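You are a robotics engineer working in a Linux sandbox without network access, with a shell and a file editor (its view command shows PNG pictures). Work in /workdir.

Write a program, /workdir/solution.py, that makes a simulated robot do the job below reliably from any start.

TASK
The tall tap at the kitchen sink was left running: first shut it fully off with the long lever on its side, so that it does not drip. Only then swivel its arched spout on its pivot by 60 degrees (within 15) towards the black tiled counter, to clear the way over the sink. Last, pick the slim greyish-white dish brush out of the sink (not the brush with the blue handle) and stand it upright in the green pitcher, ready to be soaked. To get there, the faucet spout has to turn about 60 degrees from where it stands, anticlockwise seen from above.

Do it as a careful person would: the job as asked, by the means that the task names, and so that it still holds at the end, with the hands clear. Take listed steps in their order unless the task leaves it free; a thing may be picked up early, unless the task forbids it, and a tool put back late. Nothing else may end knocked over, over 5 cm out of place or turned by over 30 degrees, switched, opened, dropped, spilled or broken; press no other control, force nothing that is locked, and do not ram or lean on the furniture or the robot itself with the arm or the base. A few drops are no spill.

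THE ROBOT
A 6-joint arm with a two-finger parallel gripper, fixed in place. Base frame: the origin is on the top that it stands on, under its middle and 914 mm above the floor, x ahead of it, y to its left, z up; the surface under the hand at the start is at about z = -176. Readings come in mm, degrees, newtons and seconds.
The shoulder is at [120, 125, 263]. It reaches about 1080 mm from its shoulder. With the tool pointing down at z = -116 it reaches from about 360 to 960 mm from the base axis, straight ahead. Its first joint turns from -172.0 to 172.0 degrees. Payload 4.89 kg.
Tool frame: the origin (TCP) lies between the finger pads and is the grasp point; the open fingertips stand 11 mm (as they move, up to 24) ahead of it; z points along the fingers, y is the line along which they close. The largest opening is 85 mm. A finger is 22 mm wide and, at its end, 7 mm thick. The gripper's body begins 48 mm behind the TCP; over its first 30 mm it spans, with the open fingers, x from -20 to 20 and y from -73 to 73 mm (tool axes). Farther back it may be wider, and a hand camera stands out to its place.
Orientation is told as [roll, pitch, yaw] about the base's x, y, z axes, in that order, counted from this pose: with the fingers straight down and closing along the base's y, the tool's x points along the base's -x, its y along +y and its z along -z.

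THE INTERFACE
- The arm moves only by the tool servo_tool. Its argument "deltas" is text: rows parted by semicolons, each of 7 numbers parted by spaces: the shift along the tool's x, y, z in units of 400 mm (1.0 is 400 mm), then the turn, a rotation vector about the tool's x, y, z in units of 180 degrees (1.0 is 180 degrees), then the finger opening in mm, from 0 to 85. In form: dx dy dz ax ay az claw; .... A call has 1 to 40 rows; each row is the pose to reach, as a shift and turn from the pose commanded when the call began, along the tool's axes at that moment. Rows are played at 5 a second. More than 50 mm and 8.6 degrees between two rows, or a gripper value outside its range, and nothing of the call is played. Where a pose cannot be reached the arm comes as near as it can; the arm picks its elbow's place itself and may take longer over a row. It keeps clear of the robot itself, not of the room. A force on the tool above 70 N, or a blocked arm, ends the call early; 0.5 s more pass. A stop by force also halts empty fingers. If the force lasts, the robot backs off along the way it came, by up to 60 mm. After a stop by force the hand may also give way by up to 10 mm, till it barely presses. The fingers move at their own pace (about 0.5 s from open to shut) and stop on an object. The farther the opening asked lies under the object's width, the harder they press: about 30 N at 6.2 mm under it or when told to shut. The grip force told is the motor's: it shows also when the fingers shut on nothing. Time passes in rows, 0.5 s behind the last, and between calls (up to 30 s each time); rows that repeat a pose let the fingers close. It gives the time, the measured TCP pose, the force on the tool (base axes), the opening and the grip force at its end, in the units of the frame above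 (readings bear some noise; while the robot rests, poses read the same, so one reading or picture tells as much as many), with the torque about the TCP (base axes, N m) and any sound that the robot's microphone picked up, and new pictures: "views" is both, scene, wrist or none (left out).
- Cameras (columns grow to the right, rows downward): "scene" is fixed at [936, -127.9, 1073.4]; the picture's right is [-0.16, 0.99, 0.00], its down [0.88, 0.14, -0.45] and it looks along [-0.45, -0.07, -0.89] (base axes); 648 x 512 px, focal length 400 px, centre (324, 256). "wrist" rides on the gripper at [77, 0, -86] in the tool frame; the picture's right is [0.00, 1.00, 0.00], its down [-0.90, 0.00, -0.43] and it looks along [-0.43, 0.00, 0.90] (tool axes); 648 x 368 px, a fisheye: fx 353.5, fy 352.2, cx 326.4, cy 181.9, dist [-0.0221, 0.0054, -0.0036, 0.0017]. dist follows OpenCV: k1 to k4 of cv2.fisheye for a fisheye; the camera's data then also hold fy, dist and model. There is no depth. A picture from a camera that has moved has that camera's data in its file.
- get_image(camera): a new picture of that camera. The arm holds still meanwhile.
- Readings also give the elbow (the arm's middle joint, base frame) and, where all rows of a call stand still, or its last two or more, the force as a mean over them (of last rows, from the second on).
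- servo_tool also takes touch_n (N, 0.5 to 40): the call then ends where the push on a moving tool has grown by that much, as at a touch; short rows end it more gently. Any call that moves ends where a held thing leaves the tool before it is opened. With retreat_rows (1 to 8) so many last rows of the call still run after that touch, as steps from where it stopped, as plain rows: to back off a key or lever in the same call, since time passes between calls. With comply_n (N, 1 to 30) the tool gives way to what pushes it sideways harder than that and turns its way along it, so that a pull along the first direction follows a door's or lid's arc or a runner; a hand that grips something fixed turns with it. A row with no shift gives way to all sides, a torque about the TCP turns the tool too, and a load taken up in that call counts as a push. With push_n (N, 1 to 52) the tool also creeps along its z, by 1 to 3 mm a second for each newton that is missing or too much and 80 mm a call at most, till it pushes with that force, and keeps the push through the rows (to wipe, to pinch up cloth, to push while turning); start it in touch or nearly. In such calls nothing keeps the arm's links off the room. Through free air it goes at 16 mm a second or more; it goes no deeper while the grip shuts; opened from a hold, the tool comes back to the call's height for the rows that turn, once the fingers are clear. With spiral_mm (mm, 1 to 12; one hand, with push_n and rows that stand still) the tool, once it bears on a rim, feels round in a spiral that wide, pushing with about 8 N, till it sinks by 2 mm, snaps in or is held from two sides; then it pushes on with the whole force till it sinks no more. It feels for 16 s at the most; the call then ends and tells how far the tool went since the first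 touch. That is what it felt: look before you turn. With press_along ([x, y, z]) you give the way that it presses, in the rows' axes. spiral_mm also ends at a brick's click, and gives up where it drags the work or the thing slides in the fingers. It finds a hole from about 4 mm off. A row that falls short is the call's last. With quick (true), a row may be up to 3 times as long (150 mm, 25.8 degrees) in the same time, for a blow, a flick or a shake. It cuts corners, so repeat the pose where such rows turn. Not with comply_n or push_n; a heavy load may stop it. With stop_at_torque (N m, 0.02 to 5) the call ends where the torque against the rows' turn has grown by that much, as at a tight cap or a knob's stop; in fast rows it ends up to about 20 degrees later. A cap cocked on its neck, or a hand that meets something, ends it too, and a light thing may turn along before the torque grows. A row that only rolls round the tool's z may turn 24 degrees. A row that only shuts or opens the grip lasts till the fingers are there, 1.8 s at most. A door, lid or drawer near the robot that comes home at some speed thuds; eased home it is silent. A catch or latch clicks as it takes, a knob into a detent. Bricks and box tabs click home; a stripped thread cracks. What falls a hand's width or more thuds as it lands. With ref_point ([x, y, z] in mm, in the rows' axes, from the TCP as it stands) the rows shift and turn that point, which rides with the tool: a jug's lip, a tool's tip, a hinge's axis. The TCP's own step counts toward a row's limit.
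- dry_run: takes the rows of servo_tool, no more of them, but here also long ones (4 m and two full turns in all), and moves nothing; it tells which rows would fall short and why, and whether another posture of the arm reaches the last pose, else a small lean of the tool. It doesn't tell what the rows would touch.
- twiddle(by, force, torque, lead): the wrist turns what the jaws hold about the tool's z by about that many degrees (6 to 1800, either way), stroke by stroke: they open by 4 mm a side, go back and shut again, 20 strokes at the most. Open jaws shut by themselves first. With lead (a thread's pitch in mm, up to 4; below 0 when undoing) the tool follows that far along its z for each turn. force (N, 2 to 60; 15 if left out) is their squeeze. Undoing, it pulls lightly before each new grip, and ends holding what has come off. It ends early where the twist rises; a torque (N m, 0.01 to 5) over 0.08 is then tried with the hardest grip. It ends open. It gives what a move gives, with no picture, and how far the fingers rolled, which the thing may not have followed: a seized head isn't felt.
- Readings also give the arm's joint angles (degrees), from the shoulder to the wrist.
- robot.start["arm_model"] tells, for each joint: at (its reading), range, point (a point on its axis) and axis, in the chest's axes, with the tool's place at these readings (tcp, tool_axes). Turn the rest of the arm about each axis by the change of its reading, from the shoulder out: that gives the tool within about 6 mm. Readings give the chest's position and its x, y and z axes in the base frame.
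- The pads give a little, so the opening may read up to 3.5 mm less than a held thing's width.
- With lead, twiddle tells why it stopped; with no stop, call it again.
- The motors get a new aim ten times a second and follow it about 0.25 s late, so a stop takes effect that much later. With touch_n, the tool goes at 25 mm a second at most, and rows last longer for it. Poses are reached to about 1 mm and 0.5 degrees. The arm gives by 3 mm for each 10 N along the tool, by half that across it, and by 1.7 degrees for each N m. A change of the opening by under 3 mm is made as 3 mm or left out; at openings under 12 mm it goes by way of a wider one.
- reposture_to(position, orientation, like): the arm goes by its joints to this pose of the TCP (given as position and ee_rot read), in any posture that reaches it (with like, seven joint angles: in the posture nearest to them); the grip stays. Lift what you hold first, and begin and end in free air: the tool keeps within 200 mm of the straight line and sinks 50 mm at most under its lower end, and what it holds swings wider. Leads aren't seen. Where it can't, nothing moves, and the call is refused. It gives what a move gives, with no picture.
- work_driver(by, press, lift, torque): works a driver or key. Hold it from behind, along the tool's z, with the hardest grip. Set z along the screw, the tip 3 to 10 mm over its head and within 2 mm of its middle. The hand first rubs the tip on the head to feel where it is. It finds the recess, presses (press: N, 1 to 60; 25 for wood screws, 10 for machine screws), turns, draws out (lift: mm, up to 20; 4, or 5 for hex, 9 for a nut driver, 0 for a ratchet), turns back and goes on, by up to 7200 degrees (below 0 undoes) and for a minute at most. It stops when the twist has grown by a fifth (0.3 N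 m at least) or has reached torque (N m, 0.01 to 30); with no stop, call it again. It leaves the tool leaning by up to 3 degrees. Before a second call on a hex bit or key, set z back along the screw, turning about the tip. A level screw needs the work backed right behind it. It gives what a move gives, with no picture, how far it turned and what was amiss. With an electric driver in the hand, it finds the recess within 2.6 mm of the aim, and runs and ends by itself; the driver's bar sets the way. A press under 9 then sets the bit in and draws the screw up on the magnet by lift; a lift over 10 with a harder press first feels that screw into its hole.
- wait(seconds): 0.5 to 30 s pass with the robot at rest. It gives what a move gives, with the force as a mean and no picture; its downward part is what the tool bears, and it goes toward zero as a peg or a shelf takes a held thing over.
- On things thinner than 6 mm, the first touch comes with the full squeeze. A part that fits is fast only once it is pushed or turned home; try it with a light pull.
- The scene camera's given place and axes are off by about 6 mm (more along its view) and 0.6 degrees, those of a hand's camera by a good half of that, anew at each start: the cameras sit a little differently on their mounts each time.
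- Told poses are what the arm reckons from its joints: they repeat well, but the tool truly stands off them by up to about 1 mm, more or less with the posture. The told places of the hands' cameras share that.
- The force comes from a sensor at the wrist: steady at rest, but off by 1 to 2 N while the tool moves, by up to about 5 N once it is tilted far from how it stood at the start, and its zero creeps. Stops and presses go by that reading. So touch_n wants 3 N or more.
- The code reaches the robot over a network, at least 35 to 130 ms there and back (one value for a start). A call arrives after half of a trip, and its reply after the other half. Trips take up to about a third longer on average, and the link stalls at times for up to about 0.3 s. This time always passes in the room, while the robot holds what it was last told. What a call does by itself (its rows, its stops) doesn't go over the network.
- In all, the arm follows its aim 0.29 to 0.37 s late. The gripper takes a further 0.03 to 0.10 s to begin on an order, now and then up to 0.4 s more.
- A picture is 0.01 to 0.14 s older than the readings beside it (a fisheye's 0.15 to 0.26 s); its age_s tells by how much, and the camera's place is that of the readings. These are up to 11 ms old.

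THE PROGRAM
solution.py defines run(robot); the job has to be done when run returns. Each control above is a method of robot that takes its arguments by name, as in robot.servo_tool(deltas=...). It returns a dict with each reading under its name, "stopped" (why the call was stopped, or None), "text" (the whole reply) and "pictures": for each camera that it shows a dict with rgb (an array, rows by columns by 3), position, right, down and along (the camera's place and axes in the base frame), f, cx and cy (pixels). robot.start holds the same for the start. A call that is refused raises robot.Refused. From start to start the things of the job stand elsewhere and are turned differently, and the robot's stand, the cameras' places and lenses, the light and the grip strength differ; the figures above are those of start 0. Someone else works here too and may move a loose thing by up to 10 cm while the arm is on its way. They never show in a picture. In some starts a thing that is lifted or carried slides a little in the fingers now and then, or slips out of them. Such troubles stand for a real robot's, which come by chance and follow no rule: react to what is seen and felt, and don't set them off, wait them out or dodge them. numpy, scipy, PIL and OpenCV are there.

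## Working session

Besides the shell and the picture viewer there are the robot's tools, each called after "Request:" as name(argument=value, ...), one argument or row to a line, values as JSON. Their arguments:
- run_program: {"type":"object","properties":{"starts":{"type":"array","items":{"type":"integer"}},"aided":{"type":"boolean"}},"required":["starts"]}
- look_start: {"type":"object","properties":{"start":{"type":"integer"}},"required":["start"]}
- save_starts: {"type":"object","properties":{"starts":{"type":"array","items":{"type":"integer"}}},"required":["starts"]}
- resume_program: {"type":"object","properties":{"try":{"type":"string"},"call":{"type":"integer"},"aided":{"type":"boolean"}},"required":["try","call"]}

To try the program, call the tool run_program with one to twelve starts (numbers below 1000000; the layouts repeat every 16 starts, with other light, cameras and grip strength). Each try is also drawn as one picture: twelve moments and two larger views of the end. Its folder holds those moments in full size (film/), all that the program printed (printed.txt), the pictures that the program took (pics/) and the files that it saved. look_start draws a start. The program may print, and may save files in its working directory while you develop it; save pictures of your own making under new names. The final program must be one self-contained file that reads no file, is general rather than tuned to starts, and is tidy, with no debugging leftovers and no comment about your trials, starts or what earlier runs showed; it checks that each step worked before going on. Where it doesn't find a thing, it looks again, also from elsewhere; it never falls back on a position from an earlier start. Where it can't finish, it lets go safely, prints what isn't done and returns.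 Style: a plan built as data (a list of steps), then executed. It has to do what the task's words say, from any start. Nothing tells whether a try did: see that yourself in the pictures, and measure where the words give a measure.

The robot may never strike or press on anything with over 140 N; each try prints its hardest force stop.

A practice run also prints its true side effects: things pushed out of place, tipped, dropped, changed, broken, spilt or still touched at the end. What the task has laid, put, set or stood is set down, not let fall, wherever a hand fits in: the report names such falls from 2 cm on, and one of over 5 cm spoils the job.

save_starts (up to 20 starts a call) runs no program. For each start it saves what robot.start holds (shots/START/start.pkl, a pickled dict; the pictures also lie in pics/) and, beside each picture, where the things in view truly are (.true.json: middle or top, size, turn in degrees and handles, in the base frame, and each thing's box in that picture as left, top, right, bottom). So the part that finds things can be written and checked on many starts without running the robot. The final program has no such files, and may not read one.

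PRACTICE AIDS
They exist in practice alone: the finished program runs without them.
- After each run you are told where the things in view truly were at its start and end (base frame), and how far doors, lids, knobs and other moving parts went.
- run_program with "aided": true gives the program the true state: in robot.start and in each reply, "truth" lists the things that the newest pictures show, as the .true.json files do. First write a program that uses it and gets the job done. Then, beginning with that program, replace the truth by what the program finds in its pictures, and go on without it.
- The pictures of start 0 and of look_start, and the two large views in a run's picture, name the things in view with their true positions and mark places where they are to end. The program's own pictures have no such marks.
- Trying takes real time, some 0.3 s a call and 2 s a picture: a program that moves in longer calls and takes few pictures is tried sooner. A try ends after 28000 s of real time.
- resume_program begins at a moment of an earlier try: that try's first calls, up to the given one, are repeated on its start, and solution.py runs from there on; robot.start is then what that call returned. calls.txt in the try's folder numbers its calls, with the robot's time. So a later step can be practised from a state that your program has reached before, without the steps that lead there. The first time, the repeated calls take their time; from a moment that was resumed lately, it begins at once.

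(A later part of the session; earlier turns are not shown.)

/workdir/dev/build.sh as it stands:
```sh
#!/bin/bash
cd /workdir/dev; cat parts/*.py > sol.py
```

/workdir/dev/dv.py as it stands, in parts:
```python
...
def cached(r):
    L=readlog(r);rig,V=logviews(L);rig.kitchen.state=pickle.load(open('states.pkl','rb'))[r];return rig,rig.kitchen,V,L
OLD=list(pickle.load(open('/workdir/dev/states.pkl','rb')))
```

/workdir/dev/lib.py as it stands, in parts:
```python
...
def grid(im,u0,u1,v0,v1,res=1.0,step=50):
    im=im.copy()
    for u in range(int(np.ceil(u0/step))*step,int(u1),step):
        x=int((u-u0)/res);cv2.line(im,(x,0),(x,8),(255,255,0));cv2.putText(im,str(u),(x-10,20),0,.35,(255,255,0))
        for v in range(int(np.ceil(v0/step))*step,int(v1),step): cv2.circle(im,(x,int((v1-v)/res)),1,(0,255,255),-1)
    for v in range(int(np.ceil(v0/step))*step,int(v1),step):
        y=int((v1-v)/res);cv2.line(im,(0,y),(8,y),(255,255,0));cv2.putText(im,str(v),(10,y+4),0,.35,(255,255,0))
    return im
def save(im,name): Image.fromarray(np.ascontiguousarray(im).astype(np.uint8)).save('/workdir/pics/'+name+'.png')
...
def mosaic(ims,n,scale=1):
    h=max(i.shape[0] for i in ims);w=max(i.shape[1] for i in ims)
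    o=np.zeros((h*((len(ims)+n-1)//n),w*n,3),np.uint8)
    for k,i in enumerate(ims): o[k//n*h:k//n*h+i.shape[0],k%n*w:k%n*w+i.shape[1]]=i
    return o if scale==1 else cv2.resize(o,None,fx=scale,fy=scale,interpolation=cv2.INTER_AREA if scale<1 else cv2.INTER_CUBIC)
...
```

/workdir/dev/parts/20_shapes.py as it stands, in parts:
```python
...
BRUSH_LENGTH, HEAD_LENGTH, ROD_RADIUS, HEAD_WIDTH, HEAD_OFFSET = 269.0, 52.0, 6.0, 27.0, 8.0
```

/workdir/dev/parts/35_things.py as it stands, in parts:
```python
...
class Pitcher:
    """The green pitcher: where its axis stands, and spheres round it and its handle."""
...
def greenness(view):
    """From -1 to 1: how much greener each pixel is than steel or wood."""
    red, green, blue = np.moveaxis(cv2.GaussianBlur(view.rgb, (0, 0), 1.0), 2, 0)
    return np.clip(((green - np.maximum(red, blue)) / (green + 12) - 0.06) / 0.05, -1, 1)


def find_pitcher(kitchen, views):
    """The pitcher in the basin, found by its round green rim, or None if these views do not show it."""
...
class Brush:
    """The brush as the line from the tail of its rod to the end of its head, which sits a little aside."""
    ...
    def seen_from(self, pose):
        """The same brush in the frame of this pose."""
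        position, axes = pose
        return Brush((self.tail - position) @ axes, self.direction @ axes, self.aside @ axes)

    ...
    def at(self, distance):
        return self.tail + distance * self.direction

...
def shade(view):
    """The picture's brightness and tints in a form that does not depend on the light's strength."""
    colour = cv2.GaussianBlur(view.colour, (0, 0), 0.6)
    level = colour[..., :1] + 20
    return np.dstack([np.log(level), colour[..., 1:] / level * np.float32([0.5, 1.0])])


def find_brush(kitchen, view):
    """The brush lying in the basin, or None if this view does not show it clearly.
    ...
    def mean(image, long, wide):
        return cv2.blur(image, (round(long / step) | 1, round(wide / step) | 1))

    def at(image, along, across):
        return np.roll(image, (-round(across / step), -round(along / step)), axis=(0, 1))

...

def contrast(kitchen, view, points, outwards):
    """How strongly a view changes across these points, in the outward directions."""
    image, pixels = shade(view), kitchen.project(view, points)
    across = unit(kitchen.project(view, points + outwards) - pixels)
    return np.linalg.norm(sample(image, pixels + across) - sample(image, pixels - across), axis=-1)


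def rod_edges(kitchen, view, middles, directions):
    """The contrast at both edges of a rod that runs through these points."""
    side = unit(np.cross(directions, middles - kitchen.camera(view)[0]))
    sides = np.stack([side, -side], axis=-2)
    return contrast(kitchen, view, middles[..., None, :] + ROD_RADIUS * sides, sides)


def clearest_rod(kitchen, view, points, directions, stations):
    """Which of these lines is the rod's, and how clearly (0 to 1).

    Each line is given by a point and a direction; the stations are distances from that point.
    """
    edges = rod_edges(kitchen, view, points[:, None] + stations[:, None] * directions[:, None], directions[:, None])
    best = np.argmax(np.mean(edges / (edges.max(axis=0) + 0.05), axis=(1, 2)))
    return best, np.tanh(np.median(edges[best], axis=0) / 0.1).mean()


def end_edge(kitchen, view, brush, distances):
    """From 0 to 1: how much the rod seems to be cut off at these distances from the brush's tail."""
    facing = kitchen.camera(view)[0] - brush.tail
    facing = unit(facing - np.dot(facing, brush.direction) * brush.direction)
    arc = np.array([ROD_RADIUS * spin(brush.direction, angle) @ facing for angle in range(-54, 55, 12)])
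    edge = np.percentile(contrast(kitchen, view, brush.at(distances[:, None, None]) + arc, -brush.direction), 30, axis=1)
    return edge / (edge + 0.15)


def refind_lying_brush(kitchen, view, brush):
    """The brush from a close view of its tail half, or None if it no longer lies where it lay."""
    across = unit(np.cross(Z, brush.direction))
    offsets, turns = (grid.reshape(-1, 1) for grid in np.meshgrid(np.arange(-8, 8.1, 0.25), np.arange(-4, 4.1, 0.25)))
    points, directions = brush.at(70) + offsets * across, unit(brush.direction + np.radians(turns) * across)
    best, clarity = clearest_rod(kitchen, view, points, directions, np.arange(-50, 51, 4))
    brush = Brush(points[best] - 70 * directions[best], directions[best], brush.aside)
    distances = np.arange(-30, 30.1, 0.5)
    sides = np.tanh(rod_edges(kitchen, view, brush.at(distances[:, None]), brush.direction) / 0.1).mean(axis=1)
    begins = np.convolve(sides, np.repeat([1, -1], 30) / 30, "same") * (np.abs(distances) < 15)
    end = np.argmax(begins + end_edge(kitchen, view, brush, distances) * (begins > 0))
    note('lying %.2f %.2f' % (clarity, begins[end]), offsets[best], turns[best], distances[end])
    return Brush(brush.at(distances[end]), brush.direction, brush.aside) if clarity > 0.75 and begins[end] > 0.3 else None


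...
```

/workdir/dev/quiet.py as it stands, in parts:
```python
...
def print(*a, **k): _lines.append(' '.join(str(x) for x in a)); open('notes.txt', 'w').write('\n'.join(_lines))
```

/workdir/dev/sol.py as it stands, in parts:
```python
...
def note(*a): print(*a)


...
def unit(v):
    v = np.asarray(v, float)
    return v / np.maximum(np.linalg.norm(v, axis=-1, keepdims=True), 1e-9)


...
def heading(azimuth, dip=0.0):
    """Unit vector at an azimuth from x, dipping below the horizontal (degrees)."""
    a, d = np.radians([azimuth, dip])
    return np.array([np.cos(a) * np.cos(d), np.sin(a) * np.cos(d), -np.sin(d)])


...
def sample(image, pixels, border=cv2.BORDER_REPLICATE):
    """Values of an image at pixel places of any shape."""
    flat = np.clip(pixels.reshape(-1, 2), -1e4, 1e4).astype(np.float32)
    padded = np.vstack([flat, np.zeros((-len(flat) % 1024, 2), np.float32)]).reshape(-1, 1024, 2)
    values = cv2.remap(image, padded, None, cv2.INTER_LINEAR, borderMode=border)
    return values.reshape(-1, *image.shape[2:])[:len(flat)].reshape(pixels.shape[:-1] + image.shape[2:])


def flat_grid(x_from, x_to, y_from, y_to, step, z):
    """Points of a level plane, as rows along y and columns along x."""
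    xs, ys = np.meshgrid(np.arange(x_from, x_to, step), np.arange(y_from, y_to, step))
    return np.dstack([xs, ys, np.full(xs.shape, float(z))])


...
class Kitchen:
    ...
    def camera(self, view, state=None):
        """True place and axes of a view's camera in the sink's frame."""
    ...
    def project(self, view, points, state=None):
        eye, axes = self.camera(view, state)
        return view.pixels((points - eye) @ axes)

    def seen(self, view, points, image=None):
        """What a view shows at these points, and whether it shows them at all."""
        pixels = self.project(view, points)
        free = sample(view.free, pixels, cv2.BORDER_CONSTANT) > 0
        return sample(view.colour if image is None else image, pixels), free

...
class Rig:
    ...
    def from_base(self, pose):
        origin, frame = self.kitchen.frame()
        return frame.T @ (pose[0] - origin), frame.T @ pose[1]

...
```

View /workdir/pics/m.png

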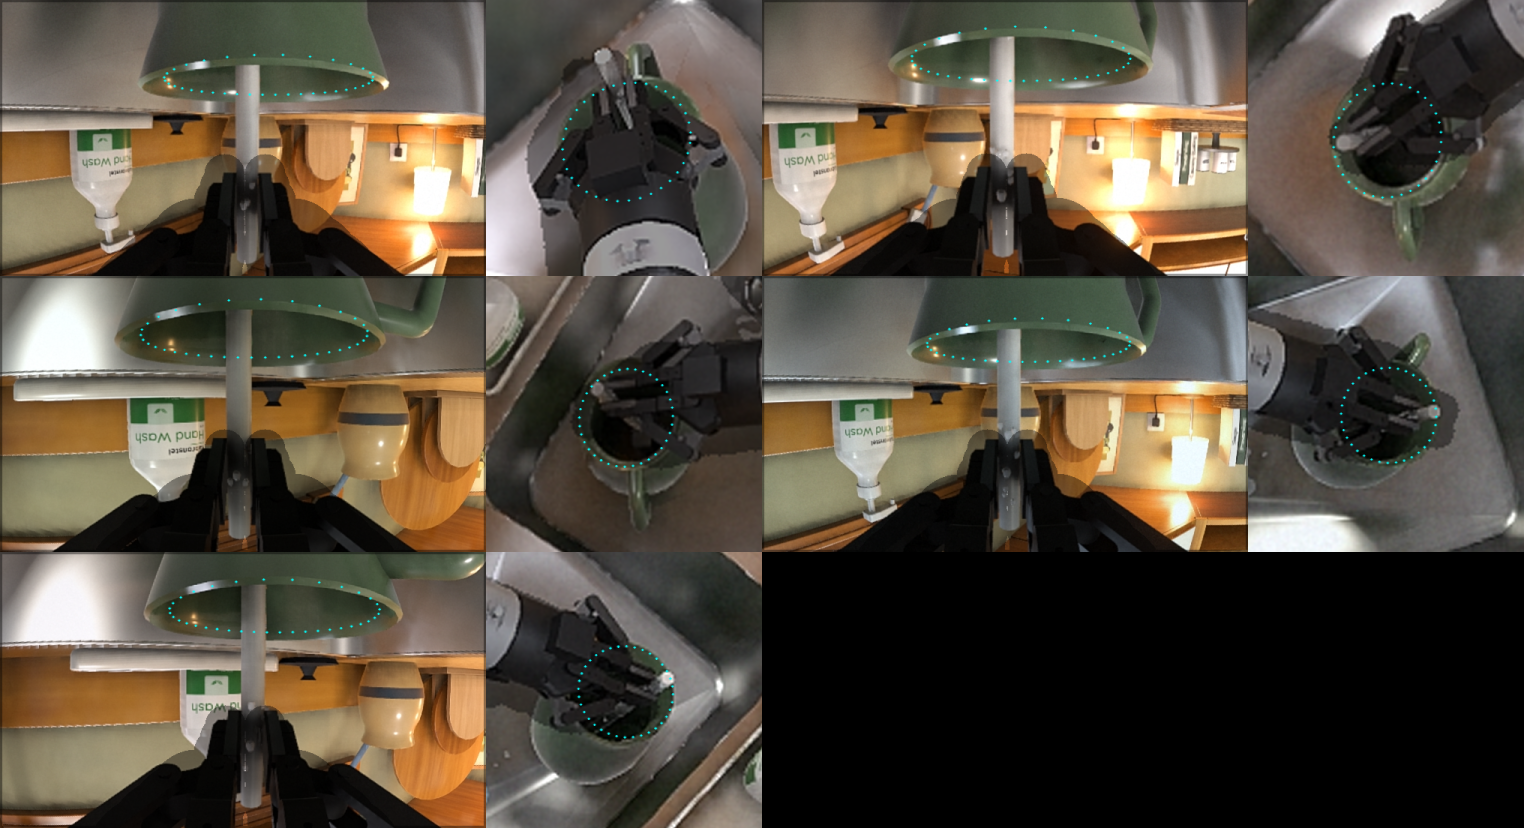

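```bash
cd /workdir/dev; python - <<'E'
p='parts/35_things.py';s=open(p).read()
a=s.index('def contrast(');
s=s[:a]+'''def rod_edges(kitchen, view, middles, directions):
    """The contrast at both edges of a rod that runs through these points."""
    side = unit(np.cross(directions, middles - kitchen.camera(view)[0]))
    sides = np.stack([side, -side], axis=-2)
    pixels, further = (kitchen.project(view, middles[..., None, :] + (ROD_RADIUS + more) * sides) for more in (0, 1))
    image, across = shade(view), unit(further - pixels)
    return np.linalg.norm(sample(image, pixels + across) - sample(image, pixels - across), axis=-1)


def clearest_rod(kitchen, view, points, directions, stations):
    """Which of these lines is the rod's, and how clearly (0 to 1).

    Each line is given by a point and a direction; the stations are distances from that point.
    """
    edges = rod_edges(kitchen, view, points[:, None] + stations[:, None] * directions[:, None], directions[:, None])
    best = np.argmax(np.mean(edges / (edges.max(axis=0) + 0.05), axis=(1, 2)))
    return best, np.tanh(np.median(edges[best], axis=0) / 0.1).mean()


def combinations(*ranges):
    """All combinations of these values, as one column for each range."""
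    return [grid.reshape(-1, 1) for grid in np.meshgrid(*ranges)]


def refind_lying_brush(kitchen, view, brush):
    """The brush from a close view of its tail half, or None if it no longer lies where it lay."""
    across = unit(np.cross(Z, brush.direction))
    offsets, turns = combinations(np.arange(-8, 8.1, 0.25), np.radians(np.arange(-4, 4.1, 0.25)))
    points, directions = brush.at(70) + offsets * across, unit(brush.direction + turns * across)
    best, clarity = clearest_rod(kitchen, view, points, directions, np.arange(-50, 51, 4))
    brush = Brush(points[best] - 70 * directions[best], directions[best], brush.aside)
    distances = np.arange(-30, 30.1, 0.5)
    edges = np.tanh(rod_edges(kitchen, view, brush.at(distances[:, None]), brush.direction) / 0.1).mean(axis=1)
    begins = np.convolve(edges, np.repeat([1, -1], 30) / 30, "valid")
    note('lying %.2f %.2f' % (clarity, begins.max()), offsets[best], np.degrees(turns[best]), distances[30 + np.argmax(begins)])
    if clarity < 0.75 or begins.max() < 0.35:
        return None
    return Brush(brush.at(distances[30 + np.argmax(begins)]), brush.direction, brush.aside)


def measure_held_brush(kitchen, view, pose, held):
    """The held brush in the tool's frame; the rod's width tells how far it has swung between the pads."""
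    position, axes = pose
    length = -held.tail[0] / held.direction[0]
    offsets, swings, skews = combinations(np.arange(-1.5, 1.6, 0.25), np.radians(np.arange(-15, 60, 1.0)),
                                          np.arange(-0.03, 0.031, 0.005))
    points, directions = held.at(length) * Z + offsets * Y, unit(np.cos(swings) * X + np.sin(swings) * Z + skews * Y)
    best, clarity = clearest_rod(kitchen, view, position + points @ axes.T, directions @ axes.T, np.arange(24, 86, 3))
    note('held %.2f' % clarity, np.degrees(swings[best]), offsets[best], skews[best] * 100)
    return Brush(points[best] - length * directions[best], directions[best], held.aside) if clarity > 0.85 else None


def mouth_is_at(kitchen, view, pitcher):
    """Whether a view from just above the rim shows the pitcher's mouth where it is expected."""
    ring, shares = pitcher.centre + 44 * np.array([heading(a) for a in range(0, 360, 5)]), []
    for height in (-4, 34):
        green, free = kitchen.seen(view, ring + height * Z, greenness(view))
        shares.append(np.sum(free & (green > 0)) / max(free.sum(), 10))
    note('mouth %.2f %.2f' % tuple(shares))
    return shares[0] - shares[1] > 0.65


def rod_stands_in(kitchen, view, pitcher):
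    """Whether a slanting view from above shows the rod rising out of the pitcher's mouth."""
    across = unit(np.cross(Z, pitcher.centre - kitchen.camera(view)[0]))
    offsets, leans = combinations(np.arange(-42, 42.1, 0.7), np.radians(np.arange(-27, 28, 1.5)))
    best, clarity = clearest_rod(kitchen, view, pitcher.centre + offsets * across, unit(Z + leans * across),
                                 np.arange(-30, 51, 4))
    note('stands %.2f' % clarity, offsets[best], np.degrees(leans[best]))
    return clarity > 0.75


'''
open(p,'w').write(s)
E
sh build.sh; cat > r6.py <<'E'
from dv import *
out=[];sol.note=lambda *a:out.append(' '.join(str(x) for x in a).replace('[','').replace(']',''))
def flush(n): print('   ',' | '.join(o[n:] for o in out));out.clear()
for r in OLD:
    rig,k,V,L=cached(r);W=[v for v in V if v.name=='wrist']
    if len(W)<20: continue
    b=find_brush(k,W[8]);p=find_pitcher(k,W[8:10]);print(r);out.clear()
    b2=refind_lying_brush(k,W[10],b) or b;refind_lying_brush(k,W[11],b2)
    flush(6)
    h=b2.seen_from(rig.from_base(W[13].tool));t=h.direction[2]/h.direction[0];l=-h.tail[0]/h.direction[0]
    h.tail[2]+=19.3+11*t-h.at(l)[2]
    for i in(15,16,17): measure_held_brush(k,W[i],rig.from_base(W[i].tool),h)
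    flush(5)
    mouth_is_at(k,W[18],p)
    for a in range(0,360,60): mouth_is_at(k,W[18],Pitcher(p.centre+55*heading(a),[]))
    flush(6)
    for i in(21,8,9,10): rod_stands_in(k,W[i],p)
    flush(7)
E
python r6.py
```

```text
008_start0
    0.99 0.83 0.5 0. -1.0 | 0.98 0.62 -0.2 0.2 -0.5
    1.00 17. -0.2 0. | 0.99 25. -0.2 0. | 0.98 24. -0.2 0.5
    0.68 0.00 | 0.47 0.00 | 0.42 0.00 | 0.28 0.00 | 0.31 0.00 | 0.39 0.00 | 0.17 0.00
    1.00 -8.4 0. | 0.83 39.2 21. | 0.61 10.5 -10.5 | 0.46 -42. -7.5
009_start1
    0.98 0.81 -1.5 0.8 -2.0 | 0.96 0.75 0.2 -0.5 0.5
    1.00 14. 0. 0. | 1.00 17. -0.2 0. | 1.00 16. -0.2 0.5
    0.57 0.00 | 0.22 0.00 | 0.31 0.00 | 0.59 0.00 | 0.47 0.05 | 0.18 0.00 | 0.26 0.00
    0.77 14. -1.5 | 0.94 30.8 -13.5 | 0.93 42. -7.5 | 0.45 -1.4 25.5
009_start2
    0.98 0.90 -1.5 0. -2.0 | 0.98 0.81 -0.2 0.5 -1.5
    1.00 14. 0. -0.5 | 1.00 15. 0.2 -0.5 | 1.00 16. -0.2 0.
    0.81 0.00 | 0.39 0.00 | 0.36 0.00 | 0.47 0.00 | 0.45 0.00 | 0.24 0.06 | 0.35 0.00
    0.67 8.4 0. | 0.94 -30.8 15. | 0.87 -32.2 6. | 0.31 -19.6 21.
009_start3
    0.98 0.77 -0.2 0.5 -2.0 | 0.93 0.77 0.2 0. -0.5
    1.00 12. 0. 0. | 1.00 16. 0. -0.5 | 0.99 16. -0.5 0.5
    0.71 0.00 | 0.29 0.00 | 0.24 0.00 | 0.45 0.00 | 0.44 0.00 | 0.21 0.08 | 0.35 0.00
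    0.76 7.7 0. | 0.91 42. -9. | 0.80 30.8 -10.5 | 0.46 3.5 24.
009_start4
    0.97 0.81 -0.5 0. -0.5 | 0.90 0.66 -0.5 -0.2 -0.5
    1.00 16. 0.5 0. | 1.00 19. 0.5 0. | 0.99 19. 0.5 0.
    0.86 0.00 | 0.53 0.00 | 0.39 0.03 | 0.59 0.00 | 0.46 0.00 | 0.23 0.00 | 0.42 0.00
    1.00 -7.7 0. | 0.77 -33.6 9. | 0.68 -28.7 27. | 0.77 42. -13.5
009_start6
    1.00 0.83 -0.2 -0.2 -0.5 | 0.97 0.80 0. 0. -1.5
    1.00 13. 0. 0. | 1.00 16. 0.5 -0.5 | 0.99 18. 0.2 0.
    0.69 0.20 | 0.53 0.00 | 0.54 0.00 | 0.60 0.00 | 0.21 0.15 | 0.11 0.28 | 0.54 0.24
    0.82 21.7 0. | 0.94 42. -9. | 0.82 39.9 -21. | 0.39 42. 27.
009_start7
    1.00 0.76 0.2 0.5 -1.0 | 0.99 0.55 -0.2 -0.2 -2.0
    1.00 4. -0.2 0.5 | 1.00 7. -0.2 0. | 0.96 7. -0.2 0.
    0.82 0.10 | 1.00 0.75 | 0.65 0.35 | 0.54 0.00 | 0.35 0.00 | 0.42 0.00 | 0.47 0.25
    0.99 -0.7 0. | 0.98 -31.5 6. | 0.91 -28.7 6. | 0.59 23.8 -3.
009_start8
    0.98 0.80 1. -0.2 -1.5 | 0.91 0.69 0. 0.5 -0.5
    1.00 13. 0.2 -0.5 | 1.00 16. 0.2 -0.5 | 1.00 15. -0.2 0.
    0.94 0.00 | 0.50 0.00 | 0.49 0.00 | 0.64 0.04 | 0.55 0.00 | 0.26 0.17 | 0.57 0.00
    0.76 14.7 -1.5 | 0.92 -37.1 24. | 0.91 29.4 -15. | 0.37 -42. 22.5
009_start9
    0.96 0.80 -2. 0.2 -4.5 | 0.93 0.66 0.8 0.5 0.0
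    1.00 14. 0. -0.5 | 1.00 16. 0. -0.5 | 1.00 15. 0. -0.5
    0.94 0.00 | 0.53 0.00 | 0.46 0.00 | 0.63 0.00 | 0.48 0.01 | 0.29 0.00 | 0.38 0.00
    0.84 8.4 0. | 0.89 -29.4 18. | 0.87 -31.5 13.5 | 0.37 40.6 -22.5
010_start10
    0.98 0.78 -2. 0.2 -3.0 | 0.96 0.69 -0.2 0. -0.5
    1.00 12. 0. 0.5 | 1.00 15. -0.2 0.5 | 0.97 15. 0.5 -0.5
    0.49 0.12 | 0.42 0.00 | 0.35 0.00 | 0.40 0.08 | 0.24 0.08 | 0.07 0.18 | 0.24 0.26
    0.72 18.2 -1.5 | 0.76 42. -15. | 0.78 41.3 -18. | 0.62 -39.2 -27.
010_start11
    0.98 0.91 -0.2 0. -0.5 | 0.97 0.82 -0.2 0.5 -1.0
    1.00 16. -0.2 0. | 0.99 22. 0. 0. | 0.93 23. -0.2 0.5
    0.65 0.00 | 0.31 0.00 | 0.33 0.00 | 0.21 0.00 | 0.43 0.00 | 0.36 0.00 | 0.14 0.00
    1.00 -8.4 0. | 0.81 -25.9 25.5 | 0.60 42. -12. | 0.96 -23.1 -7.5
010_start13
    0.97 0.84 -2.8 0.5 -3.5 | 0.95 0.59 0. -0.2 -1.0
    1.00 11. 0.2 0. | 1.00 14. 0. 0. | 0.99 15. 0. 0.
    0.93 0.00 | 0.62 0.00 | 0.49 0.03 | 0.62 0.02 | 0.74 0.00 | 0.40 0.00 | 0.49 0.00
    0.71 10.5 -1.5 | 0.74 42. -16.5 | 0.77 -29.4 21. | 0.45 -42. 0.
010_start14
    0.97 0.80 -2.5 0. -1.0 | 0.92 0.77 0.2 0. -1.5
    1.00 12. 0. 0.5 | 1.00 16. -0.5 0.5 | 1.00 15. -0.5 0.5
    0.76 0.00 | 0.38 0.00 | 0.42 0.01 | 0.50 0.00 | 0.45 0.00 | 0.25 0.08 | 0.36 0.00
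    0.81 7.7 0. | 0.78 42. -15. | 0.87 28.7 -16.5 | 0.58 41.3 -1.5
010_start15
    0.99 0.83 2.2 0. -0.5 | 0.99 0.74 -0.8 0.2 -2.5
    1.00 13. -0.2 -0.5 | 0.99 16. 0. -0.5 | 0.96 17. -0.2 -0.5
    0.76 0.00 | 0.53 0.00 | 0.43 0.00 | 0.34 0.00 | 0.39 0.00 | 0.31 0.00 | 0.19 0.00
    0.96 -4.9 -1.5 | 1.00 41.3 19.5 | 0.99 7.7 15. | 0.46 40.6 -27.
```

```bash
cd /workdir/dev; cat > r7.py <<'E'
from dv import *
sol.note=lambda *a:0
A=[];B=[]
for r in OLD:
    rig,k,V,L=cached(r);W=[v for v in V if v.name=='wrist']
    if len(W)<20: continue
    p=find_pitcher(k,W[8:10])
    for lst,v in((A,W[21]),(B,W[9])):
        ahead=unit((p.centre-k.camera(v)[0])*[1,1,0]);g=flat_grid(-100,100,-100,100,1,4)
        P=p.centre+g[...,:1]*np.cross(ahead,Z)-g[...,1:2]*ahead+4*Z
        lst.append(k.seen(v,P,v.rgb)[0].astype(np.uint8))
lib.save(lib.mosaic(A+B,7,1),'m')
E
python r7.py
```

```text
(no output)
```

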